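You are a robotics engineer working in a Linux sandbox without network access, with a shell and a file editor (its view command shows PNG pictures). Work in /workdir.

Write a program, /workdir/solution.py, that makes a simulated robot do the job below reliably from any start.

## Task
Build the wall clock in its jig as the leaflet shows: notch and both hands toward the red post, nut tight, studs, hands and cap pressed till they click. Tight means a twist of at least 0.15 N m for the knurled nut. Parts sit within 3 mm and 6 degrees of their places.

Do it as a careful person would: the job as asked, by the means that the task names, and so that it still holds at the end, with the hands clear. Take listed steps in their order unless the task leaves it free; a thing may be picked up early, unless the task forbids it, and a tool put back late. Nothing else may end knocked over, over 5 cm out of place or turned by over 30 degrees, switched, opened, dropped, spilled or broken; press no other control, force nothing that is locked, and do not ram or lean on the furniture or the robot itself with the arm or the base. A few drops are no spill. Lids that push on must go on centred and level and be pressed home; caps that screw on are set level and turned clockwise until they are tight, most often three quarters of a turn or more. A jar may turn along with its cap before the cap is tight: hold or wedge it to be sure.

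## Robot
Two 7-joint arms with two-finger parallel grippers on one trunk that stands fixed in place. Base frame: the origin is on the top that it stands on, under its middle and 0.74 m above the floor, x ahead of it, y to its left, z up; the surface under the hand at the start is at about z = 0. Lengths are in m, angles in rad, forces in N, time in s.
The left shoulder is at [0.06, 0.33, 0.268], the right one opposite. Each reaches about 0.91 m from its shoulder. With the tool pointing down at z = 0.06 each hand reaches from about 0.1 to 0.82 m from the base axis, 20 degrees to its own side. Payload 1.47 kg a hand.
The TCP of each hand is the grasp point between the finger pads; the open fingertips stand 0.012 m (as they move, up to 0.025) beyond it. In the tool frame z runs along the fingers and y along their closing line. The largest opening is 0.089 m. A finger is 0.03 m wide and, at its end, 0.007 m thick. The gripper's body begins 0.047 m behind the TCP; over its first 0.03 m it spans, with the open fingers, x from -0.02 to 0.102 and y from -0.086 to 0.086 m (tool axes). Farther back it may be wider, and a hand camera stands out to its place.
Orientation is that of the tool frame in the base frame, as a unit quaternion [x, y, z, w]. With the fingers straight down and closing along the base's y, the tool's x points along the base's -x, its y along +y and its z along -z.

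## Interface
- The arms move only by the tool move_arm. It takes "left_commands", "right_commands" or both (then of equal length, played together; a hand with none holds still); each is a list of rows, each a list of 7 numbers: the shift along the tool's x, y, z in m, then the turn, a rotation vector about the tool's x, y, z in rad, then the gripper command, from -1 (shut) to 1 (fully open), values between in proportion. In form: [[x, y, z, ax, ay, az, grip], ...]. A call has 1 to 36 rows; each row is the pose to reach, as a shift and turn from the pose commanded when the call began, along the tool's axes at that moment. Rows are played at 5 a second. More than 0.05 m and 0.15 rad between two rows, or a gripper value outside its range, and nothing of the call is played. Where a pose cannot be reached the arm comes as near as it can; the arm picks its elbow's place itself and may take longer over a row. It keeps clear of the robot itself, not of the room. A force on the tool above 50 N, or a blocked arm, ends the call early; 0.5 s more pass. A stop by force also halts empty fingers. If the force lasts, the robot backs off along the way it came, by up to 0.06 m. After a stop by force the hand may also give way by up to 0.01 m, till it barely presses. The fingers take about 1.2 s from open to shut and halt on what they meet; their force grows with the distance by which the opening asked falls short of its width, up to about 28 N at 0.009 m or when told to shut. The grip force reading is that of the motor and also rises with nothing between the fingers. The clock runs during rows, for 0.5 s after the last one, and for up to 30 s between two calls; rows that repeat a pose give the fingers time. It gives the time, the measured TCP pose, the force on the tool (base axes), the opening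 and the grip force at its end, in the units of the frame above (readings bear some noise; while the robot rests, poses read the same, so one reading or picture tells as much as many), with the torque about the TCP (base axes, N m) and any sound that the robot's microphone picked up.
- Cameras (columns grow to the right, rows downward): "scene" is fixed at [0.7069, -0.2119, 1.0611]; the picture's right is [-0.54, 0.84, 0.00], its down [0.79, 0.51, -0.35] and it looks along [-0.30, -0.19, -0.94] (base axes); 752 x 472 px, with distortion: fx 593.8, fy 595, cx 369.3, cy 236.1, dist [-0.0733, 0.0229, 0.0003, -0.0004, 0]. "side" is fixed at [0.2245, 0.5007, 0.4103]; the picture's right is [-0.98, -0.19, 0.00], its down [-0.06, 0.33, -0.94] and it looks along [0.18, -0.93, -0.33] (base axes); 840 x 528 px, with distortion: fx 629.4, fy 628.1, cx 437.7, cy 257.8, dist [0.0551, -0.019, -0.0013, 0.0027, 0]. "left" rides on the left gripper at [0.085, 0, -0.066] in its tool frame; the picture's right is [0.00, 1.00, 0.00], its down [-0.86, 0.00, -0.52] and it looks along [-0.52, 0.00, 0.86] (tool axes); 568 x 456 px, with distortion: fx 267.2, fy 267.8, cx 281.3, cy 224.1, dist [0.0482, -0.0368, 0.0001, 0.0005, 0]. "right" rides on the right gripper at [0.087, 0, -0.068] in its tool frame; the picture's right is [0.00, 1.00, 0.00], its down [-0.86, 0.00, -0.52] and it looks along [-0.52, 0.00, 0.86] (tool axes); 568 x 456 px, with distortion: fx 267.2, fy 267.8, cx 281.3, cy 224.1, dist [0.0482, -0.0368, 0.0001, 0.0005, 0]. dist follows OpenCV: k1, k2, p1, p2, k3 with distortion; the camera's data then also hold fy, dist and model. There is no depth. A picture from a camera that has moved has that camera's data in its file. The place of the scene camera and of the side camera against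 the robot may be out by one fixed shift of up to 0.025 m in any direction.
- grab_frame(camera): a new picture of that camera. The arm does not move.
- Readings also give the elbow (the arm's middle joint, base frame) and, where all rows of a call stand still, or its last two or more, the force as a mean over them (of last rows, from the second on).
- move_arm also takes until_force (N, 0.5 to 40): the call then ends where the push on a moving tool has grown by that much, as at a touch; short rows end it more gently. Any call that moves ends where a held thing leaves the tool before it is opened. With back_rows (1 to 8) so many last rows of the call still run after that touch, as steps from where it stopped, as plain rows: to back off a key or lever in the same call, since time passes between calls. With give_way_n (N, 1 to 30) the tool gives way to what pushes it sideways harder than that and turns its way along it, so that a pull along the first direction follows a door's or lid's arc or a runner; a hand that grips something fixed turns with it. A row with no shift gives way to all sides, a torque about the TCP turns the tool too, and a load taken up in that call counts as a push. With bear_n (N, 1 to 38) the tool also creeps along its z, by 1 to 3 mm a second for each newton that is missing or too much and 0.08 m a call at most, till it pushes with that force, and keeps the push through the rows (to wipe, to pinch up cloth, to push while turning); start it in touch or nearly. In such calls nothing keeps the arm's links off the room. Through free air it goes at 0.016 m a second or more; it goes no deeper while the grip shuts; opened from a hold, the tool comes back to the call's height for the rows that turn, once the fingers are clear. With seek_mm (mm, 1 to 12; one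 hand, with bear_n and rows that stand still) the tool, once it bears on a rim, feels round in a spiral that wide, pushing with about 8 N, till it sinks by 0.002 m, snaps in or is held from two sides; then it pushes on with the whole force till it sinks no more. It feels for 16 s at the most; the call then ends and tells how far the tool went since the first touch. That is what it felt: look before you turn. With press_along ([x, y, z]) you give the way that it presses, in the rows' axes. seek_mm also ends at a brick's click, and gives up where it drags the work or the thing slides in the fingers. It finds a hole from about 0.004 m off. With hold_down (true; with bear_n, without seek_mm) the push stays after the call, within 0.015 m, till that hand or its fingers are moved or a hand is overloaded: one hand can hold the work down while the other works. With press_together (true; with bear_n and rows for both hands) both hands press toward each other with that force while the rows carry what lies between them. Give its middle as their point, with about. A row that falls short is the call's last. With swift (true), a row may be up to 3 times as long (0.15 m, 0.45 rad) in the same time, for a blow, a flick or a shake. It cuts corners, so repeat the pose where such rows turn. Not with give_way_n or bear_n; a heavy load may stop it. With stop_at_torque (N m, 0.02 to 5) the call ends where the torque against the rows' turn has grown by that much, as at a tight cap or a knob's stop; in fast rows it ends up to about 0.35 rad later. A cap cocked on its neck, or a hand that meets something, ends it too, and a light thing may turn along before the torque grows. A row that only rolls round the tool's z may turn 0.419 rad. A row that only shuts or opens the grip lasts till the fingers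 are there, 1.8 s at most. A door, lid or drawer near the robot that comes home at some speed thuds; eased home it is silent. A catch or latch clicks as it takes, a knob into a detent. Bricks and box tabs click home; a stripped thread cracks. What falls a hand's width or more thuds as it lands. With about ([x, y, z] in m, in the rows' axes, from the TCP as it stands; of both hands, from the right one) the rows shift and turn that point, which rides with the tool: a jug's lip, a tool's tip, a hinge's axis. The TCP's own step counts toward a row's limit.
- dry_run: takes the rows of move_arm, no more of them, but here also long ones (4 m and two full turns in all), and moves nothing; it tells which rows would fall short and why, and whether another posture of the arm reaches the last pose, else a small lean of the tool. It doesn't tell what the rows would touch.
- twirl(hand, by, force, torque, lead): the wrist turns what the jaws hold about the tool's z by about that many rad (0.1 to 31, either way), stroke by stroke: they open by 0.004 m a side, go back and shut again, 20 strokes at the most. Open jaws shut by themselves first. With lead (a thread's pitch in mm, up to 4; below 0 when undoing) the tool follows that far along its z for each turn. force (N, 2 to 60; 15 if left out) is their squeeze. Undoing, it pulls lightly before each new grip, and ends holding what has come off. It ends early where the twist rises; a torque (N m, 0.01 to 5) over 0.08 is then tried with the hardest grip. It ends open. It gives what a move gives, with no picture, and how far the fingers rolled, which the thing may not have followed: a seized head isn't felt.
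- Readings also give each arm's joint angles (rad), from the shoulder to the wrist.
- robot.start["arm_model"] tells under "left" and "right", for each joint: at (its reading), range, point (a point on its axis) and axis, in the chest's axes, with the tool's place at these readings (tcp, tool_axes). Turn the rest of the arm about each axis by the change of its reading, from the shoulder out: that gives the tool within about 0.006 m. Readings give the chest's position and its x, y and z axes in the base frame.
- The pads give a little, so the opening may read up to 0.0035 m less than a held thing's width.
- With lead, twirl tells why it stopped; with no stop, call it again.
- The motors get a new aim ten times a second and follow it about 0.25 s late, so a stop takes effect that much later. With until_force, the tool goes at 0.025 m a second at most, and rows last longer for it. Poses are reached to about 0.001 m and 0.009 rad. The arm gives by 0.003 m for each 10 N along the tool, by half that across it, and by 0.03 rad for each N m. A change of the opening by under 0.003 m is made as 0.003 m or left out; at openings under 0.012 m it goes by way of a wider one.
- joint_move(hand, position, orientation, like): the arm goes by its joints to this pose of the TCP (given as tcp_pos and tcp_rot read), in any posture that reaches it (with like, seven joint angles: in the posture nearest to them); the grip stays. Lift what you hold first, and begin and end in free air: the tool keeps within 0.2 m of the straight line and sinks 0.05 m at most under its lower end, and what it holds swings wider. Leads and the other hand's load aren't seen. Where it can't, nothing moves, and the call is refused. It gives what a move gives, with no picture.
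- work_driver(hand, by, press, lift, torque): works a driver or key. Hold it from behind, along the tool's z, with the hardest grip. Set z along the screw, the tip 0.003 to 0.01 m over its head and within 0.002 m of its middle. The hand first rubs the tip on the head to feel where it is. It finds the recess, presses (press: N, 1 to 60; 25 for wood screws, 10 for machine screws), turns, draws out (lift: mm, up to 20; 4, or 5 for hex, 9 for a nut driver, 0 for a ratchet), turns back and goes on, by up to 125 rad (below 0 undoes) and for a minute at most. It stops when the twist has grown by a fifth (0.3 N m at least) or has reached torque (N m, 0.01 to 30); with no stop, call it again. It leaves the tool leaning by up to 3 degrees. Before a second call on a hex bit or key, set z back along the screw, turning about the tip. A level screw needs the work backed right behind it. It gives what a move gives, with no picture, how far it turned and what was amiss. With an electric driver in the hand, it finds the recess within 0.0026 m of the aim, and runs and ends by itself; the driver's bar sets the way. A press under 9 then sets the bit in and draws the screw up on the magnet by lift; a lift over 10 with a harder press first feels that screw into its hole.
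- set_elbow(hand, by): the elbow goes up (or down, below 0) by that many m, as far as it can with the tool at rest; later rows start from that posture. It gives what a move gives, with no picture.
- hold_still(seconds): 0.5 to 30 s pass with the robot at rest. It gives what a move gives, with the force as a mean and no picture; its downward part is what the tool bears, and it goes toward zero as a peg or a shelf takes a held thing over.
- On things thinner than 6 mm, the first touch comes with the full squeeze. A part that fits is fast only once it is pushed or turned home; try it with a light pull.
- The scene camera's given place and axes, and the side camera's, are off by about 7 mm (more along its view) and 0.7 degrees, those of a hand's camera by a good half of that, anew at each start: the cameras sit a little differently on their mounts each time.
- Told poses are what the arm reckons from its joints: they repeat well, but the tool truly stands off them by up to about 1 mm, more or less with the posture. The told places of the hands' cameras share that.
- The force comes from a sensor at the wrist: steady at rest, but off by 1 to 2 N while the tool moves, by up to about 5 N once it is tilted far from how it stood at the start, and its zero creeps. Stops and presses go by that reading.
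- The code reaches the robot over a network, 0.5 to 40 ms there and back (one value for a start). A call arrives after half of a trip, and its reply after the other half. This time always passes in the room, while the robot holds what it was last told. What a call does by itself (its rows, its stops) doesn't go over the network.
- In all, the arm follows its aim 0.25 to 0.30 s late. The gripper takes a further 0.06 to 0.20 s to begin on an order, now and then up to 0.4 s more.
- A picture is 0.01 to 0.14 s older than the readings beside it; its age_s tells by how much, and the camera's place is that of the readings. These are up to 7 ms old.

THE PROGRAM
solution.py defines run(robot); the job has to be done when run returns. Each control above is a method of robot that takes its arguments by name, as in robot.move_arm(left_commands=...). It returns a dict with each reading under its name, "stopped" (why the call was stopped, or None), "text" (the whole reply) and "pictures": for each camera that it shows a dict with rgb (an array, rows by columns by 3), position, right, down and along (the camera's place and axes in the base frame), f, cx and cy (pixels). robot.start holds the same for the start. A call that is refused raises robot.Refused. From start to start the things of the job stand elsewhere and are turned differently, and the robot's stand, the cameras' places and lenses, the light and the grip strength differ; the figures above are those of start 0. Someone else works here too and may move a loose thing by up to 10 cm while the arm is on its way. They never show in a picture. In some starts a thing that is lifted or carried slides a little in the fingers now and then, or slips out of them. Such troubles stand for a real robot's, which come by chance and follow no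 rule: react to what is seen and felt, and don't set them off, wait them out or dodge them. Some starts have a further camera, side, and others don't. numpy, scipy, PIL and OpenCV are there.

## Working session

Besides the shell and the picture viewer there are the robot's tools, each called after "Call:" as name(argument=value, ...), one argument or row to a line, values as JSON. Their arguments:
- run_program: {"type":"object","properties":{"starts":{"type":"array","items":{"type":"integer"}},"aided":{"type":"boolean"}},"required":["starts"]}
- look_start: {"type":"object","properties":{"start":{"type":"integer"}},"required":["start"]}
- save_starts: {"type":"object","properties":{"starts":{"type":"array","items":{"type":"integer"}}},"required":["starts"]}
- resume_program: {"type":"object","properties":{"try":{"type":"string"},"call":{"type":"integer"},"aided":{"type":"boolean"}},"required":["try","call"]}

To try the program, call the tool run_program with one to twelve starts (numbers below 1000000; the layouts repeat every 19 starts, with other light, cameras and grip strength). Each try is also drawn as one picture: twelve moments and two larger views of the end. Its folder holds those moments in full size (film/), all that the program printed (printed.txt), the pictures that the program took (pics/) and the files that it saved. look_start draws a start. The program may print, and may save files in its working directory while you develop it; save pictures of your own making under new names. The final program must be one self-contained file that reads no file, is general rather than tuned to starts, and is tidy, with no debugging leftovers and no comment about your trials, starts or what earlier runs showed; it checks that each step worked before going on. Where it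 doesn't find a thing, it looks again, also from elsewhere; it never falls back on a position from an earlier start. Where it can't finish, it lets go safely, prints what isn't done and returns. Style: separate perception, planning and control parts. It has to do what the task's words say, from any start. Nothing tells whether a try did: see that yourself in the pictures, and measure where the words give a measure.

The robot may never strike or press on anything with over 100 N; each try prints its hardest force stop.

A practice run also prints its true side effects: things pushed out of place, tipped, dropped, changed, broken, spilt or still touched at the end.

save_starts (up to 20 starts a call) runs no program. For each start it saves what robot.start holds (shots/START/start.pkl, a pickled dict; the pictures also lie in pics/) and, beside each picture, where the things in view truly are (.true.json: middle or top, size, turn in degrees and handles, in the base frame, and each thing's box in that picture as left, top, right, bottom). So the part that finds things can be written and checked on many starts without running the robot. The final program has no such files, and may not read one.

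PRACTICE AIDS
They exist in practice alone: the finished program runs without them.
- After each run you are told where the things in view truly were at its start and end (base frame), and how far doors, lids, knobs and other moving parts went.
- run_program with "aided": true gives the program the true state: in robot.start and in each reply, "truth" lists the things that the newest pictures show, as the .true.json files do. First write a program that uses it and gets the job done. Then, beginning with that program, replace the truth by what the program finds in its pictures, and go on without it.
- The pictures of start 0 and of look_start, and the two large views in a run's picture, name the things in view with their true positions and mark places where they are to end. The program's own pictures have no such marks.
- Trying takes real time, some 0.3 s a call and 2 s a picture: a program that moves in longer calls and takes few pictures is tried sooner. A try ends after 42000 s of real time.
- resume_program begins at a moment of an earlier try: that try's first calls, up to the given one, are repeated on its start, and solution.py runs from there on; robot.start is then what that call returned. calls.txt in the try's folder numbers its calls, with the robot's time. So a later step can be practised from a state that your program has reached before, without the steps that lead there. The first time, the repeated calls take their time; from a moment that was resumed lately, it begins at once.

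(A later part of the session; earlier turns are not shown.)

```bash
cd /workdir && cat src/50_job.py
```

```text
# ======================================================================================================================
# The job
# ======================================================================================================================

def find_jig(arms, pictures):
    """A first guess at the jig's pose. Where it doesn't show, the hands go up, turn and look again."""
    for attempt in range(5):
        found = []
        for camera, picture in pictures.items():
            view = View(picture, tool=arms[camera].pose if camera in arms else None)
            score, pose = search([view], JIG_MARKS, (-0.1, -0.85), (0.9, 0.85), np.arange(36) * np.pi / 18)[0]
            found.append((score + 0.2 * (camera in arms and score > 0.6), pose, view))
        score, pose, view = max(found, key=lambda result: result[0])
        log('jig', score, pose[:2, 3], np.degrees(yaw_of(pose)))  #DBG
        if score > 0.6:
            return search([view], JIG_MARKS, (-0.02, -0.02), (0.02, 0.02), np.radians(np.arange(-9, 10)), pose, 0.002)[0][1]
        for arm in arms.values():
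            outward = np.sign(arm.kinematics.shoulder[1])
            arm.move(turned(shifted(arm.aim, 0.03 * Z), arm.aim[:3, 3], 0.6 * outward * Z), until_force=8)
            arm.wait()
        pictures = {camera: arms["left"].picture(camera) for camera in pictures}
    raise Trouble("the jig was not found")


def park(idle, working, bench):
    """Takes the idle arm out of the way and enters it on the bench's map."""
    shoulder = idle.kinematics.shoulder
    centres, radii = working.kinematics.balls(working.posture, gripper_balls(FULL_OPENING)[-12:])
    bench.other_arm = [Ball(centre, radius + 0.02) for centre, radius in zip(centres[0], radii)]
    bench.other_arm.append(Box.spanning(bench.jig, (0.41, -2, 0), (1, 2, 2)))  # the jig's turn is not yet well known
    poses = [hand_down(shoulder * (1, 1, 0) + 0.21 * heading(yaw) + 0.55 * Z, yaw + np.pi + turn)
             for yaw in np.radians(np.arange(-90, 91, 10)) for turn in (-0.8, 0.0, 0.8)]
    gaps = np.array([np.linalg.norm(pose[:3, 3] - place(bench.jig, (0, -0.25, 0.3))) for pose in poses])
    Rig(idle, bench).go([[pose] for pose in poses], 0.02, 3 * np.maximum(0.65 - gaps, 0))
    centres, radii = idle.kinematics.balls(idle.posture, np.array([(0, 0, z, 0.11) for z in (-0.05, -0.15, -0.25)]))
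    bench.other_arm = [Ball(*ball) for ball in zip(centres[0], radii)] + [Column(shoulder, 0.1, 0, 0.37)]
    working.reply = idle.reply


class Job:
    """The steps of the leaflet. Each raises Trouble if it has not worked, and may then be tried again."""

    HOVER = SHAFT_TIP + 0.022  # height of a part's underside while it is lined up with the shaft
    TIGHT = 0.22  # N m

    def __init__(self, robot):
        self.robot = robot
        self.arm = self.bench = self.rig = self.scout = None
        self.open_holes = list(range(4))
        self.unclicked = []

    def steps(self):
        return [("finding the jig and the parts", self.get_bearings),
                ("making room", self.make_room),
                ("measuring the shaft", lambda: self.scout.sight_shaft(MOVEMENT_TOP + 0.003)),
                ("the hanger", lambda: self.lay_on(HANGER)),
                ("the rubber washer", lambda: self.lay_on(RUBBER)),
                ("the clock face", self.mount_face),
                ("the brass washer", lambda: self.lay_on(BRASS)),
                ("putting the nut on", self.start_nut),
                ("tightening the nut", self.tighten_nut),
                *[(f"hour stud {number}", self.mount_stud) for number in range(1, 5)],
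                ("the hour hand", lambda: self.mount_hand(HOUR)),
                ("the minute hand", lambda: self.mount_hand(MINUTE)),
                ("the cap", self.mount_cap)]

    # Preparing

    def get_bearings(self):
        """Finds the jig, picks the arm that works, calibrates its camera and finds the other things."""
        if self.arm is None:
            arms = {side: Arm(self.robot, side) for side in ("left", "right")}
            self.bench = bench = Bench(find_jig(arms, self.robot.start["pictures"]))
            self.arm, idle = sorted(arms.values(), key=lambda arm: np.linalg.norm(arm.kinematics.shoulder - bench.jig[:3, 3]))
            self.rig = Rig(self.arm, bench)
            self.scout = Scout(self.rig)
            _watch_over(self)  #DBG
            park(idle, self.arm, bench)
            self.arm.set_opening(0.03)
        self.scout.take_stock(self.scout.calibrate())

    def make_room(self):
        """Moves the loose parts away that the hand would run into, or that the mounted face would cover."""
        bench = self.bench
        pinch = self.choose_pinch()
        passes = [(tool, Pinch.OPENING) for tool in pinch.chain(bench.face, bench.face_seat)]
        passes += [(grasp.tool, grasp.width + grasp.gap) for part, pose in bench.waiting.items()
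                   for grasp in part_grasps(part, pose, bench.things(part))[:2]]
        bench.reserve(passes)
        tries = {}
        for _ in range(16):
            items = [item for item in bench.loose if bench.in_the_way(item) and tries.get(item, 0) < 2]
            if not items:
                return
            item = min(items, key=lambda item: tries.get(item, 0))
            tries[item] = tries.get(item, 0) + 1
            try:
                if self.still_there(item) and bench.in_the_way(item):
                    self.lay_aside(item)
            except Trouble as trouble:
                log('TROUBLE making room', trouble)  #DBG
                self.recover()

    def choose_pinch(self):
        """The best way to take the face to the jig. If there is none, the face is first turned on its stand."""
        rig, bench = self.rig, self.bench

        def rate(chains):
            return rig.rate(chains, 0.002, Pinch.OPENING, bench.room() + bench.things(bench.face) + bench.other_arm)[0]

        pinches = [Pinch(angle, side) for angle in np.radians(np.arange(20, 341, 5)) for side in (1, -1)]
        pinches = [pinches[index] for index in np.flatnonzero(np.isfinite(rate([pinch.ending(bench.face_seat) for pinch in pinches])))]
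        for _ in range(4):
            self.scout.measure_face()
            chains = [pinch.chain(bench.face, bench.face_seat) for pinch in pinches]
            costs = rate(chains)
            if np.isfinite(costs).any():
                costs += [2.0 * bench.crowding(chain, Pinch.OPENING) for chain in chains]
                log('pinch', np.degrees(pinches[np.argmin(costs)].angle), pinches[np.argmin(costs)].side, np.sort(costs)[:5])  #DBG
                return pinches[np.argmin(costs)]
            turns = np.radians([20, -20, 30, -30, 40, -40, 55, -55, 75, -75, 110, -110, 150, -150])
            counts = [np.isfinite(rate([pinch.chain(bench.face @ flat_pose(0, 0, turn), bench.face_seat) for pinch in pinches])).sum() for turn in turns]
            log('turn', counts)  #DBG
            if not max(counts):
                break
            self.turn_face(np.clip(turns[np.argmax(counts - np.abs(turns))], -1, 1))
        raise Trouble("the arm cannot take the face by its rim")

    def turn_face(self, angle):
        """Turns the face on its stand, with a finger in its notch."""
        arm, face = self.arm, self.bench.face
        arm.set_opening(0.05)
        ways = list(itertools.product((1, -1), (0, np.pi)))
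        chains = [[notch_hook(face, share * angle, height, *way) for share, height in ((0, 0.02), (0.5, 0.007), (1, 0.007))] for way in ways]
        way = ways[self.rig.reach(chains, "the notch of the face", margin=0.002)]
        arm.move(notch_hook(face, 0, 0.004, *way), until_force=5)
        if arm.move(notch_hook(face, 0, -0.007, *way), stride=0.002, until_force=3):
            arm.play([notch_hook(face, share * angle, -0.007, *way) for share in np.linspace(0, 1, 18)[1:]])
        arm.shift(0.035 * Z)

    # Loose parts

    def still_there(self, item):
        """Measures a loose part; if it has gone, finds it again and tells that it had."""
        if self.scout.inspect(item):
            return True
        self.scout.lose(item)
        self.scout.look_for(item.body, item.centre)
        return False

    def take_item(self, item, grasps, margin):
        """Takes a loose part in the best of the grasps and tells whether the arm could reach any."""
        rig, bench = self.rig, self.bench
        approached = rig.approach(grasps, item, margin) if grasps else None
        if approached is None:
            return False
        grasp, views = approached
        pose, mismatch = relocate_item(views, item, rig.screens() + bench.neighbours(item)) or (item.pose, 0.0)
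        log('relocate', mm((pose - item.pose)[:3, 3]), np.degrees(turn_of(pose @ inverse(item.pose))), mismatch)  #DBG
        _tell(rig, item.body, pose)  #DBG
        if mismatch > 1.5 * MISMATCH_LIMIT:
            raise Trouble(f"the {item.body.name} has moved")
        try:
            rig.take(grasp.following(item.pose, pose), item.body, pose)
        finally:
            if rig.load is not None or rig.dropped is not None:
                bench.loose.remove(item)
        return True

    def lay_aside(self, item):
        """Puts a loose part down at an open spot, in the way in which it has to be taken to be mounted."""
        rig, bench = self.rig, self.bench
        solids = bench.obstacles(item) + self.arm.planner.no_hand_zone
        if not any(self.take_item(item, shifting_grasps(item, bench.level_under(item), gap, solids), 0.0) for gap in (0.008, 0.004, 0.002)):
            raise Trouble(f"the fingers cannot get at a {item.body.name}")
        self.put_away()

    def put_away(self):
        rig, bench, body = self.rig, self.bench, self.rig.load.thing
        rig.rise(0.06)
        spots = bench.free_spots(rig.load_pose[:3, 3], self.arm.kinematics.shoulder)[:40:4]
        options = [(flat_pose(*spot[:2], yaw) @ tool, rank + 0.1 * order) for order, spot in enumerate(spots) for yaw in ALL_ROUND[::2]
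                   for rank, tool in enumerate(setting_down(body, rig.load.held))]
        pose = rig.set_down([tool for tool, _ in options], bias=np.array([bias for _, bias in options]))
        bench.loose.append(Item(body, pose))

    def fetch(self, body):
        """Gets a loose part into the hand, in a grasp in which it can be mounted."""
        bench = self.bench
        for _ in range(5):
            if not any(item.body is body for item in bench.loose):
                self.scout.look_for(body)
            item = max((item for item in bench.loose if item.body is body), key=lambda item: -item.attempts + bench.elbow_room(item))
            item.attempts += 1
            if not self.still_there(item):
                continue
            if self.take_item(item, mounting_grasps(item, bench.level_under(item)), 0.002):
                self.rig.rise(0.06)
                return
            self.lay_aside(item)
        raise Trouble(f"no {body.name} could be taken")

    # Parts that go on the shaft

    def take_part(self, part):
        """Gets a flat part into the hand from where it waits."""
        rig, bench = self.rig, self.bench
        guess = bench.waiting[part]
        grasps = part_grasps(part, guess, bench.obstacles(part))
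        later = [min(rig.rate(self.shaft_chains(part, inverse(grasp.tool) @ guess)[::3], 0.0, grasp.width)[0]) for grasp in grasps[:14]]
        approached = rig.approach(grasps[:14], part, -0.001, np.array(later))
        if approached is None:
            raise Trouble(f"the arm found no way to the {part.name}")
        grasp, views = approached
        pose, support = fit_outline(views, part_outline(part), guess, (), (0.003, 0.003, 0.001, 1e-6, 1e-6, 0.04 if part.blade else 1e-6), 7)
        log('part', part.name, mm(place(inverse(guess), pose[:3, 3])), np.degrees(yaw_of(inverse(guess) @ pose)), support, 'lean', np.degrees(np.arccos(-grasp.tool[2, 2])))  #DBG
        _tell(rig, part, pose)  #DBG
        if support < 0.5:
            rig.rise(0.1)
            self.scout.enter_board(self.scout.survey())
            raise Trouble(f"the {part.name} is not in its place on the board")
        if bench.dial is None:
            self.scout.align_scene_camera()
        try:
            rig.take(grasp.following(guess, pose), part, pose, squeeze=0.0185 if part is RUBBER else 0.0)
        finally:
            if rig.load is not None or rig.dropped is not None:
                del bench.waiting[part]
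        rig.rise(0.07)

    def shaft_chains(self, part, held):
        """The ways for the tool to bring a part, held like this, down over the shaft."""
        return [[self.bench.shaft @ flat_pose(0, 0, turn, z) @ inverse(held) for z in (self.HOVER, SHAFT_TIP + 0.008)]
                for turn in ([0.0] if part.blade else ALL_ROUND)]

    def thread(self, part):
        """Lowers the part in the hand over the shaft."""
        rig, bench = self.rig, self.bench
        turn = ALL_ROUND[rig.reach(self.shaft_chains(part, rig.load.held), "the shaft", margin=0.002)]
        self.scout.sight_load()
        search = HoleSearch(shaft_barriers(part.hole, part.seat), (0.0005, 0.0005, 0.0))
        rig.insert(bench.shaft @ flat_pose(0, 0, turn, part.seat), search, SHAFT_TIP + 0.003, seek=part is not HANGER)

    def check_on_shaft(self, part):
        """Lifts the hand off a part that it has let go, and makes sure by sight that the part lies on its seat."""
        self.rig.rise(SHAFT_TIP + 0.015)
        views = self.scout.sight_shaft(part.seat + part.height + 0.001)
        seat = shifted(self.bench.shaft, part.seat * Z)
        pose, support = fit_outline(views, part_outline(part), seat, jig_solids(self.bench.shaft)[3:4], (0.001, 0.001, 0.002, 1e-6, 1e-6, 0.06 if part.blade else 1e-6), 4)
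        log('seated', part.name, mm(place(inverse(seat), pose[:3, 3])), np.degrees(yaw_of(inverse(seat) @ pose)), support)  #DBG
        _tell(self.rig, part, seat)  #DBG

    def lay_on(self, part):
        if part not in self.bench.waiting:
            raise Trouble(f"the {part.name} is lost")
        self.take_part(part)
        self.thread(part)
        self.rig.release(0.006)
        self.check_on_shaft(part)

    def mount_face(self):
        rig, arm, bench = self.rig, self.arm, self.bench
        pinch = self.choose_pinch()
        self.scout.align_scene_camera()
        face, seat = bench.face, bench.face_seat
        arm.set_opening(Pinch.OPENING)
        chain = pinch.chain(face, seat)
        rig.reach([chain], "the rim of the face", margin=0.002, solids=bench.obstacles(face))
        arm.move(pinch.scoop(face, 0), stride=0.003, until_force=4)
        if np.linalg.norm((arm.pose - pinch.scoop(face, 0))[:3, 3]) > 0.005:
            arm.move(chain[0])
            raise Trouble("the fingers ran into the rim of the face")
        arm.play([pinch.scoop(face, share) for share in np.linspace(0, 1, 13)[1:]])
        arm.set_opening(0)
        arm.wait(0.5)
        if not 0.002 < arm.opening < 0.008:
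            arm.set_opening(Pinch.OPENING)
            arm.play([pinch.scoop(face, share) for share in np.linspace(1, 0, 13)[1:]])
            arm.move(chain[0])
            raise Trouble("the fingers missed the rim of the face")
        arm.lost_load = False
        rig.load = Load(FACE, inverse(pinch.tool(np.eye(4))) @ make_pose(-FACE_THICKNESS * Z), arm.opening, arm.pose)
        arm.move(chain[3], stride=0.012, swing=0.04)
        rig.check_load()
        arm.move(chain[5], stride=0.02, swing=0.06, about=rig.load.held[:3, 3])
        rig.check_load()
        self.scout.sight_held_face()
        barriers = shaft_barriers(FACE.hole, FACE.seat) + [(RED_POST_TOP + 0.001, RED_POST[0], NOTCH_HALF_WIDTH - RED_POST_RADIUS)]
        rig.insert(seat, HoleSearch(barriers, (0.0008, 0.0008, 0.006)), SHAFT_TIP + 0.004, force=1.5, tries=16)
        rig.release()
        arm.move(arm.aim @ make_pose(-0.026 * Z), stride=0.005)
        arm.shift(0.07 * Z)
        bench.face, bench.reserved, bench.dial = None, [], shifted(seat, FACE_THICKNESS * Z)
        self.check_face()

    def check_face(self):
        bench = self.bench
        dial, support = self.scout.measure_dial(self.rig.look_twice(bench.jig[:3, 3] + 0.11 * Z, 0.18, (1.3, 1.1), name='dial'))
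        _tell(self.rig, 'face', dial)  #DBG
        error = inverse(shifted(bench.face_seat, FACE_THICKNESS * Z)) @ dial
        if support < 0.5 or np.linalg.norm(error[:3, 3]) > 0.0035 or np.linalg.norm(turn_of(error)) > 0.05:
            raise Trouble("the face does not lie on its seat")
        bench.dial = flat_pose(*dial[:2, 3], yaw_of(dial), bench.dial[2, 3])

    def start_nut(self):
        self.fetch(NUT_BODY)
        self.thread(NUT)
        self.rig.release(0.012)

    def straddle_nut(self):
        """Brings the open fingers round the nut, just above the face; twirling lets the hand drift."""
        arm, point = self.arm, self.bench.shaft[:3, 3] + (self.bench.dial[2, 3] + 0.003) * Z
        if arm.opening < NUT_BODY.width + 0.008:
            arm.set_opening(NUT_BODY.width + 0.012)
        tool = fingers_at(point, yaw_of(arm.pose))
        if np.linalg.norm((arm.pose - tool)[:3, 3]) > 0.01:
            tools = [fingers_at(point, yaw) for yaw in ALL_ROUND]
            tool = tools[self.rig.reach([[shifted(tool, 0.04 * Z), tool] for tool in tools], "the nut", margin=0.001)]
        arm.move(tool, until_force=5)

    def tighten_nut(self):
        """Runs the nut down until the twist rises, and tries it once more with the wrist."""
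        arm, bench = self.arm, self.bench
        for _ in range(12):
            self.straddle_nut()
            arm.call("twirl", None, hand=arm.side, by=9, torque=self.TIGHT)
            if arm.reply["stopped"] and "twist" in arm.reply["stopped"]:
                arm.set_opening(0)
                arm.wait(0.5)
                gripped, before = abs(arm.opening - NUT_BODY.width) < 0.004, arm.pose
                stopped = arm.play(arm.line(arm.aim @ make_pose(turn=0.25 * Z), swing=0.015), stop_at_torque=0.19)["stopped"]
                log('nut check', gripped, stopped, np.degrees(turn_of(inverse(before) @ arm.pose)), arm.reading('wrist_torque'))  #DBG
                arm.set_opening(NUT_BODY.width + 0.01)
                if gripped and stopped:
                    bench.fittings.append(Column(bench.shaft[:2, 3], NUT.radius, NUT.seat, NUT.seat + NUT.height))
                    self.check_on_shaft(NUT)
                    self.check_face()
                    return
        raise Trouble("the nut did not get tight")

    def mount_hand(self, part):
        self.lay_on(part)
        self.bench.fittings += part_solids(part, shifted(self.bench.shaft, part.seat * Z))
        self.press_on_shaft(part, 0.0065)
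        self.check_on_shaft(part)

    def mount_cap(self):
        self.fetch(CAP_BODY)
        self.thread(CAP)
        self.rig.release()
        self.check_on_shaft(CAP)
        self.rig.rise(CAP.seat + CAP.height + 0.015)
        self.press_on_shaft(CAP, 0.0)
        self.check_on_shaft(CAP)

    def press_on_shaft(self, part, opening):
        top = self.bench.shaft[:3, 3] + (part.seat + part.height + 0.001) * Z
        tools = [hand_down(top + fingertip(opening) * Z, yaw) for yaw in yaw_of(self.arm.aim) + ALL_ROUND]
        self.click(part.name, tools, opening, top)

    def click(self, name, tools, opening, through):
        """Presses a part until it clicks, unless it has clicked on its way in."""
        snaps = self.rig.snaps_at_take
        if not any(self.arm.snaps > snaps or self.rig.press_home(tools, opening, through) for _ in range(3)):
            self.unclicked.append(name)
            log('UNCLICKED', name)  #DBG

    # Studs. They lie on their sides, so a level hand sets them in; it reaches only some holes, and a hand
    # from above takes them on from there.

    def hole(self, index, turn=0.0):
        """The pose of a stud in a hole; its x points outward, and then turned by `turn`."""
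        return self.bench.dial @ make_pose(STUD_HOLES[index]) @ flat_pose(0, 0, index * np.pi / 2 + turn)

    def mount_stud(self):
        rig, bench = self.rig, self.bench
        self.fetch(STUD_BODY)
        held = rig.load.held
        rig.load.held = held @ flat_pose(0, 0, np.pi * (held[2, 0] > 0))
        self.scout.sight_load()
        ways = list(itertools.product(self.open_holes, np.radians(np.arange(-72, 73, 12))))
        chains = [[self.hole(*way) @ make_pose((back, 0, height)) @ inverse(rig.load.held)
                   for back, height in ((0.03, 0.022), (0, 0.02), (0, 0.004))] for way in ways]
        index, turn = ways[rig.reach(chains, "a hole for a stud", margin=0.001)]
        measured, (dial, support) = bench.dial, self.scout.measure_dial([rig.view('aim')])
        _tell(rig, STUD_BODY, rig.load_pose)  #DBG
        shift = place(dial, STUD_HOLES[index]) - place(measured, STUD_HOLES[index]) if support > 0.5 else np.zeros(3)
        self.arm.move(shifted(self.hole(index, turn), 0.017 * Z) @ inverse(rig.load.held))
        self.set_stud(shifted(self.hole(index, turn), shift), 0.0006)
        others = [other for other in self.open_holes if other != index]
        if others:
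            index = self.move_stud(index, others[0])
        self.open_holes.remove(index)
        self.press_stud(index)
        rig.view('pressed'); _tell(rig, STUD_BODY, self.hole(index))  #DBG

    def press_stud(self, index):
        """The studs lie beyond the posts that bear the face, so one finger holds the nut down while the other presses."""
        bench, opening = self.bench, 0.083
        top = self.hole(index) @ make_pose((STUD_BODY.height + 0.001) * Z)
        bench.fittings.append(Column(top[:2, 3], STUD_BODY.width / 2, bench.dial[2, 3], top[2, 3]))
        middle = top @ make_pose(turn=-0.01 * Y) @ make_pose((-opening / 2 - 0.0035, 0, fingertip(opening)))
        tools = [middle @ hand_down(np.zeros(3), side * np.pi / 2) for side in (1, -1)]
        self.click(f"the stud at {3 * (4 - index)} o'clock", tools, opening, place(top, -0.024 * X))

    def set_stud(self, seat, spread):
        search = HoleSearch([(seat[2, 3] + STUD_PIN, 0.0, 0.0008)], (spread, spread, 0.0))
        self.rig.insert(seat, search, seat[2, 3] + STUD_PIN + 0.003)
        self.rig.release()
        self.arm.shift(0.03 * Z)

    def move_stud(self, source, target):
        """Takes a stud from above out of one hole and sets it into another."""
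        rig, arm = self.rig, self.arm
        pose, way = shifted(self.hole(source), 0.001 * Z), (self.hole(target) - self.hole(source))[:3, 3]
        grasps = [Grasp(fingers_at(pose[:3, 3] + 0.002 * Z, yaw), STUD_BODY.width, 0.012, spare=None) for yaw in ALL_ROUND + yaw_of(pose)]
        arm.set_opening(grasps[0].width + grasps[0].gap)
        self.bench.fittings.append(Column(pose[:2, 3], 0.008, 0, pose[2, 3] + STUD_BODY.height))
        chains = [[grasp.back(0.04), shifted(grasp.back(0.045), way), shifted(grasp.back(0.001), way)] for grasp in grasps]
        try:
            grasp = grasps[rig.reach(chains, "a stud in the face", margin=0.001)]
        finally:
            self.bench.fittings.pop()
        rig.view('station'); _tell(rig, STUD_BODY, pose)  #DBG
        rig.take(grasp, STUD_BODY, pose)
        rig.rise(SHAFT_TIP + 0.016)
        arm.shift(way)
        self.scout.sight_load()
        self.set_stud(shifted(pose, way - 0.001 * Z), 0.0004)
        return target

    # The whole

    def recover(self):
        """After a step has failed: puts down what the hand holds, and lifts the hand clear."""
        rig = self.rig
        if rig is None:
            return
        rig.rise(SHAFT_TIP + 0.025)
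        if rig.dropped is not None:
            (thing, point), rig.dropped = rig.dropped, None
            log('DROPPED', thing.name, 'at', mm(place(inverse(self.bench.jig), point)))  #DBG
            self.arm.wait(2); self.arm.set_opening(0.03); rig.look_twice(point * (1, 1, 0) + 0.04 * Z, 0.24, (1.35, 1.1), name='dropped'); _tell(rig, thing, make_pose(point))  #DBG
            if isinstance(thing, Body):
                self.scout.missing.append(thing)
                self.scout.look_for(thing, point)
        if rig.load is not None and isinstance(rig.load.thing, Body):
            self.put_away()
        elif rig.load is not None:
            part, origin = rig.load.thing, rig.load.origin
            self.bench.waiting[part] = rig.set_down([origin])
        rig.rise(SHAFT_TIP + 0.025)

    def build(self):
        """Does the steps in turn, and tells what is not done."""
        steps = self.steps()
        for number, (name, step) in enumerate(steps):
            if number < _LOG.get('from', 0): continue  #DBG
            _save(self, number, name)  #DBG
            for attempt in range(4):
                try:
                    step()
                    break
                except Trouble as trouble:
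                    log('TROUBLE', name, trouble)  #DBG
                    if _LOG.get('strict'): raise  #DBG
                    try: self.recover()  #DBG
                    except Trouble as second: log('TROUBLE in recover', second)  #DBG
                    if attempt == 2 and number > 0: log('SKIPPED', name); print('SKIPPED', name, trouble); break  #DBG
                    if attempt == 3:
                        return [f"{name}: {trouble}"] + [later for later, _ in steps[number + 1:]]
        self.rig.rise(0.2)
        return [f"{name}: no click was heard" for name in self.unclicked]


def run(robot):
    for shortfall in Job(robot).build():
        print("Not done:", shortfall)
```

```bash
cd /workdir && cat src/00_head.py src/10_models.py
```

```text
"""Builds the wall clock in its jig with the arm that stands nearer to it.

The file has five parts: geometry and the kit's dimensions, perception, planning, control and the job itself.
Lengths are in metres, angles in radians, forces in newtons. A pose is a 4 x 4 matrix in the base frame.
"""
import copy
import itertools
from dataclasses import dataclass, replace
from functools import cached_property

import cv2
import numpy as np
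from scipy import ndimage
from scipy.optimize import least_squares
from scipy.spatial.transform import Rotation
import pickle, time, traceback  #DBG
np.set_printoptions(precision=4, suppress=True, linewidth=250)  #DBG
_LOG = {'file': None, 'n': 0, 't0': time.time(), 't': 0, 'calls': 0}  #DBG
def log(*a):  #DBG
    if _LOG['file'] is None: _LOG['file'] = open('log.txt', 'w', buffering=1)  #DBG
    print('[%d %.0f %.0f]' % (_LOG['calls'], _LOG['t'], time.time() - _LOG['t0']), *a, file=_LOG['file'])  #DBG
def _watch(limit):  #DBG
    import threading, os, ctypes  #DBG
    main = threading.get_ident()  #DBG
    def bark():  #DBG
        time.sleep(limit); log('WATCHDOG'); ctypes.pythonapi.PyThreadState_SetAsyncExc(ctypes.c_ulong(main), ctypes.py_object(KeyboardInterrupt)); time.sleep(60); os._exit(3)  #DBG
    threading.Thread(target=bark, daemon=True).start()  #DBG
def mm(v): return np.round(np.asarray(v, float) * 1e3, 2)  #DBG

# ======================================================================================================================
# Geometry
# ======================================================================================================================

X, Y, Z = np.eye(3)


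class Trouble(Exception):
    """A step could not be done."""


def unit(vector):
    vector = np.asarray(vector, float)
    return vector / np.linalg.norm(vector, axis=-1, keepdims=True)


def wrap(angle):
    return (angle + np.pi) % (2 * np.pi) - np.pi


def make_pose(position=(0, 0, 0), turn=None):
    """The pose with this position and this turn, given as a matrix or as a rotation vector."""
    pose = np.eye(4)
    pose[:3, 3] = position
    if turn is not None:
        turn = np.asarray(turn, float)
        pose[:3, :3] = turn if turn.ndim == 2 else cv2.Rodrigues(turn)[0]
    return pose


def flat_pose(x, y, yaw=0.0, z=0.0):
    return make_pose((x, y, z), yaw * Z)


def inverse(pose):
    return make_pose(-pose[:3, :3].T @ pose[:3, 3], pose[:3, :3].T)


def place(pose, points):
    """Points given in the frame of a pose, expressed in the frame that the pose is given in."""
    return np.asarray(points, float) @ pose[:3, :3].T + pose[:3, 3]


def shifted(pose, shift):
    return make_pose(shift) @ pose


def turned(pose, point, turn):
    """The pose turned by a rotation vector about a point."""
    point = np.asarray(point, float)
    return make_pose(point, turn) @ make_pose(-point) @ pose


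def turn_of(pose):
    return Rotation.from_matrix(pose[..., :3, :3]).as_rotvec()


def yaw_of(pose):
    return np.arctan2(pose[1, 0], pose[0, 0])


def heading(yaw):
    return np.array([np.cos(yaw), np.sin(yaw), 0.0])


def hand_down(position, yaw, lean=0.0):
    """A tool pose with the fingers down and the camera on the side `yaw`; with `lean` the wrist goes that way too."""
    return flat_pose(*position[:2], yaw, position[2]) @ make_pose(turn=lean * Y) @ make_pose(turn=np.pi * X)


@dataclass
class Box:
    pose: np.ndarray
    half: np.ndarray

    @classmethod
    def spanning(cls, frame, low, high):
        low, high = np.array(low, float), np.array(high, float)
        return cls(frame @ make_pose((low + high) / 2), (high - low) / 2)

    def distance(self, points):
        over = np.abs((points - self.pose[:3, 3]) @ self.pose[:3, :3]) - self.half
        return np.linalg.norm(np.maximum(over, 0), axis=-1) + np.minimum(over.max(-1), 0)

    def crossing(self, start, ways, margin):
        """Where the lines start + t * way enter and leave the solid, grown by the margin."""
        start, ways = (start - self.pose[:3, 3]) @ self.pose[:3, :3], ways @ self.pose[:3, :3] + 1e-12
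        ends = np.stack([(side * (self.half + margin) - start) / ways for side in (-1, 1)])
        return ends.min(0).max(-1), ends.max(0).min(-1)


@dataclass
class Column:
    """An upright cylinder."""
    centre: np.ndarray
    radius: float
    low: float
    high: float

    def distance(self, points):
        side = np.hypot(points[..., 0] - self.centre[0], points[..., 1] - self.centre[1]) - self.radius
        ends = np.maximum(self.low - points[..., 2], points[..., 2] - self.high)
        return np.hypot(np.maximum(side, 0), np.maximum(ends, 0)) + np.minimum(np.maximum(side, ends), 0)

    def crossing(self, start, ways, margin):
        enter, leave = round_crossing(start[:2] - self.centre[:2], ways[..., :2], self.radius + margin)
        ends = np.stack([(height - start[2]) / (ways[..., 2] + 1e-12) for height in (self.low - margin, self.high + margin)])
        return np.maximum(enter, ends.min(0)), np.minimum(leave, ends.max(0))


@dataclass
class Ball:
    centre: np.ndarray
    radius: float

    def distance(self, points):
        return np.linalg.norm(points - self.centre, axis=-1) - self.radius

    def crossing(self, start, ways, margin):
        return round_crossing(start - self.centre, ways, self.radius + margin)


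def round_crossing(start, ways, radius):
    """Where lines enter and leave a circle or sphere about the origin; they leave first if they miss it."""
    square = (ways * ways).sum(-1) + 1e-18
    nearest = -(ways @ start) / square
    excess = nearest ** 2 - (start @ start - radius ** 2) / square
    half = np.sign(excess) * np.sqrt(np.abs(excess))
    return nearest - half, nearest + half


def hidden(solids, eye, points, margin):
    """Which points have a solid, grown by the margin, between them and the eye."""
    blocked = np.zeros(np.shape(points)[:-1], bool)
    for solid in solids:
        enter, leave = solid.crossing(eye, points - eye, margin)
        blocked |= (enter < leave) & (enter < 1) & (enter > 0)
    return blocked


def distance_to(solids, points):
    nearest = np.full(np.shape(points)[:-1], np.inf)
    for solid in solids:
        nearest = np.minimum(nearest, solid.distance(points))
    return nearest


# ----------------------------------------------------------------------------------------------------------------------
# Dimensions. The jig's frame lies on the table under the shaft, with x toward the red post.
# ----------------------------------------------------------------------------------------------------------------------

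PLATE_LOW, PLATE_HIGH = (-0.07, -0.07, 0.0), (0.115, 0.07, 0.01)
POSTS = [(x, y) for x in (-0.055, 0.055) for y in (-0.055, 0.055)]
POST_RADIUS, POST_TOP = 0.0059, 0.0663
RED_POST, RED_POST_RADIUS, RED_POST_TOP = (0.098, 0.0), 0.0039, 0.08
HOUSING_HALF, POCKET_HALF, HOUSING_TOP = 0.0358, 0.0288, 0.057
MOVEMENT_HALF, MOVEMENT_TOP = 0.028, 0.061
SHAFT_STEPS = [(0.004, 0.085), (0.0027, 0.093), (0.0018, 0.1), (0.0012, 0.105)]  # radius and top of each step
THREAD_TOP, SHAFT_TIP = SHAFT_STEPS[0][1], SHAFT_STEPS[-1][1]

BOARD_HALF, BOARD_TOP, RIDGE_TOP = (0.08, 0.125), 0.014, 0.022
BOARD_HOLES = [(-0.058, y) for y in (0.052, 0.0, -0.052, -0.104)]
RIDGES = [((0.052, y), 0.003) for y in (0.102, 0.058, -0.01, -0.052)]  # middle and half width; all are 0.036 long
RIDGES += [((-0.005, y), 0.005) for y in (0.1, 0.048)] + [((-0.005, y), 0.003) for y in (-0.063, -0.103)]

FACE_RADIUS, FACE_THICKNESS = 0.1, 0.006
NOTCH_ROOT, NOTCH_HALF_WIDTH = 0.093, 0.005
STUD_HOLES = [0.08 * heading(quarter * np.pi / 2) for quarter in range(4)]
STAND_RADIUS, STAND_TOP = 0.045, 0.04

LEAFLET_HALF_WIDTH, LEAFLET_TOP, LEAFLET_SLOPE = 0.21, 0.265, 0.62  # its frame lies under its lower edge


@dataclass(frozen=True)
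class Part:
    """A part that goes on the shaft. Its frame lies in its underside, at the hole, with x toward its long end."""
    name: str
    radius: float
    hole: float
    height: float
    seat: float  # height of its underside in the finished clock
    slot: tuple = None  # x, y and yaw on the parts board
    tips: float = 0.0  # how high above its underside the fingertips should stand
    blade: tuple = ()  # half of the outline of its long end
    grips: tuple = (0.0,)  # the places along its x where it can be taken, the best first


HANGER = Part("hanger", 0.01, 0.0043, 0.002, 0.061, (-0.005, -0.062, -np.pi / 2), -0.002,
              ((-0.01, 0.004), (-0.004, 0.01), (0.046, 0.01), (0.052, 0.004)), (0.021, 0.032, 0.044, 0.008))
RUBBER = Part("rubber washer", 0.0105, 0.0044, 0.003, 0.063, (-0.005, 0.1, 0.0), -0.002)
BRASS = Part("brass washer", 0.01, 0.0043, 0.002, 0.072, (-0.005, 0.048, 0.0), -0.003)
NUT = Part("nut", 0.0125, 0.004, 0.009, 0.074)
HOUR = Part("hour hand", 0.007, 0.0026, 0.007, 0.086, (0.052, 0.09, -np.pi / 2), 0.001,
            ((-0.015, 0.0043), (0.004, 0.003), (0.036, 0.0055), (0.051, 0.0)))
MINUTE = Part("minute hand", 0.007, 0.00175, 0.007, 0.093, (0.052, -0.02, -np.pi / 2), 0.001,
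              ((-0.015, 0.0043), (0.004, 0.003), (0.05, 0.004), (0.071, 0.0)))
CAP = Part("cap", 0.0065, 0.0015, 0.011, 0.1)
FACE = Part("clock face", FACE_RADIUS, 0.0046, FACE_THICKNESS, 0.066)
BOARD_PARTS = (HANGER, RUBBER, BRASS, HOUR, MINUTE)


@dataclass(frozen=True)
class Body:
    """A small turned part that lies about loose: convex pieces, each given as rings of radius and height."""
    name: str
    pieces: tuple

    def rings(self, piece):
        angles = np.arange(24) * np.pi / 12
        return np.array([(radius * np.cos(angle), radius * np.sin(angle), z) for radius, z in piece for angle in angles])

    def underside(self, pose):
        return min(place(pose, self.rings(piece))[:, 2].min() for piece in self.pieces)

    @property
    def width(self):
        return 2 * max(radius for radius, _ in self.pieces[0])

    @property
    def height(self):
        return max(z for _, z in self.pieces[0])

    @property
    def middle(self):
        return self.height / 2 * Z

    @property
    def reach(self):
        return max(np.hypot(radius, z - self.middle[2]) for piece in self.pieces for radius, z in piece)


STUD_PIN = 0.006
STUD_BODY = Body("stud", (((0.006, 0.0), (0.006, 0.0088), (0.0048, 0.01), (0.005, 0.0012)),
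                          ((0.0024, 0.0), (0.0024, -0.0046), (0.0013, -0.006))))
NUT_BODY = Body("nut", (((0.0125, 0.0), (0.0125, 0.009)),))
CAP_BODY = Body("cap", (((0.0065, 0.0), (0.0065, 0.009), (0.0045, 0.011), (0.005, 0.002)),))


@dataclass(eq=False)
class Item:
    """A loose part and where it lies."""
    body: Body
    pose: np.ndarray
    attempts: int = 0

    @property
    def centre(self):
        return place(self.pose, self.body.middle)

    @property
    def axis(self):
        return self.pose[:3, 2]

    @property
    def ball(self):
        return Ball(self.centre, self.body.reach)


@dataclass
class Load:
    """What the hand holds: a Part or a Body, its pose in the tool frame, the opening, and where the tool took it."""
    thing: object
    held: np.ndarray
    width: float
    origin: np.ndarray

    def balls(self):
        """Spheres that fill it, in the tool frame."""
        thing = self.thing
        if isinstance(thing, Body):
            rows = [(0, 0, thing.height / 2, thing.height / 2)]
        else:
            rows = [(x, 0, 0.003, 0.004) for x in np.arange(thing.blade[0][0], thing.blade[-1][0], 0.008)] if thing.blade else []
        rows = np.reshape(rows, (-1, 4))
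        return np.c_[place(self.held, rows[:, :3]), rows[:, 3]]


CAMERA_PLACE, CAMERA_SLANT = (0.086, 0.0, -0.067), 0.543  # in the tool frame; it looks past the fingertips
FULL_OPENING = 0.089
FINGER_HALF_WIDTH = 0.015


def fingertip(opening):
    """How far the fingertips stand beyond the TCP."""
    return float(np.interp(opening, [0, 0.008, 0.025, 0.04, 0.06, 0.089], [0.0244, 0.025, 0.0252, 0.0241, 0.021, 0.0124]))


def gripper_balls(opening):
    """Spheres that fill the gripper, in the tool frame; those of the fingers come first."""
    tip, half = fingertip(opening), opening / 2
    rows = []
    for side, (back, radius) in itertools.product((-1, 1), ((0.003, 0.0035), (0.009, 0.0035), (0.018, 0.006),
                                                           (0.027, 0.006), (0.036, 0.006), (0.045, 0.008))):
        rows += [(x, side * (half + radius), tip - back, radius)
                 for x in np.linspace(-1, 1, 6 if radius < 0.005 else 4) * (FINGER_HALF_WIDTH - 0.85 * radius)]
    joint, knuckle = np.array([half + 0.01, tip - 0.055]), np.array([0.043 + 0.362 * opening, -0.043 - 0.36 * opening])
    for side, x, share in itertools.product((-1, 1), (-0.006, 0.006), np.linspace(0, 1, 4)):
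        y, z = joint + share * (knuckle - joint)
        rows.append((x, side * y, z, 0.01))
    rows += [(x, y, -0.063, 0.013) for x in (-0.01, 0.01) for y in (-0.036, -0.012, 0.012, 0.036)]
    rows += [(0, y, z, 0.028) for y in (-0.021, 0.021) for z in (-0.085, -0.11, -0.135)]
    rows += [(-0.043, y, z, 0.012) for y in (-0.007, 0.007) for z in (-0.093, -0.117)]
    rows += [(0.087, 0, -0.087, 0.023), (0.058, 0, -0.112, 0.012)]
    rows += [(0, 0, z, 0.04) for z in (-0.17, -0.21, -0.25)]
    return np.array(rows)


def jig_solids(jig):
    return [Box.spanning(jig, PLATE_LOW, PLATE_HIGH),
            Box.spanning(jig, (-HOUSING_HALF, -HOUSING_HALF, 0), (HOUSING_HALF, HOUSING_HALF, HOUSING_TOP)),
            Box.spanning(jig, (-MOVEMENT_HALF, -MOVEMENT_HALF, 0), (MOVEMENT_HALF, MOVEMENT_HALF, MOVEMENT_TOP)),
            Column(jig[:2, 3], 0.004, 0, SHAFT_TIP),
            Column(place(jig, (*RED_POST, 0)), RED_POST_RADIUS, 0, RED_POST_TOP),
            *[Column(place(jig, (*post, 0)), POST_RADIUS, 0, POST_TOP) for post in POSTS]]


def board_solids(board):
    return [Box.spanning(board, (-BOARD_HALF[0], -BOARD_HALF[1], 0), (*BOARD_HALF, BOARD_TOP)),
            *[Box.spanning(board, (x - 0.018, y - half, 0), (x + 0.018, y + half, RIDGE_TOP)) for (x, y), half in RIDGES]]


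def part_solids(part, pose):
    solids = [Column(pose[:2, 3], part.radius, pose[2, 3], pose[2, 3] + part.height)]
    if part.blade:
        xs, ys = zip(*part.blade)
        solids.append(Box.spanning(pose, (min(xs), -max(ys), 0), (max(xs), max(ys), 0.002)))
    return solids
```

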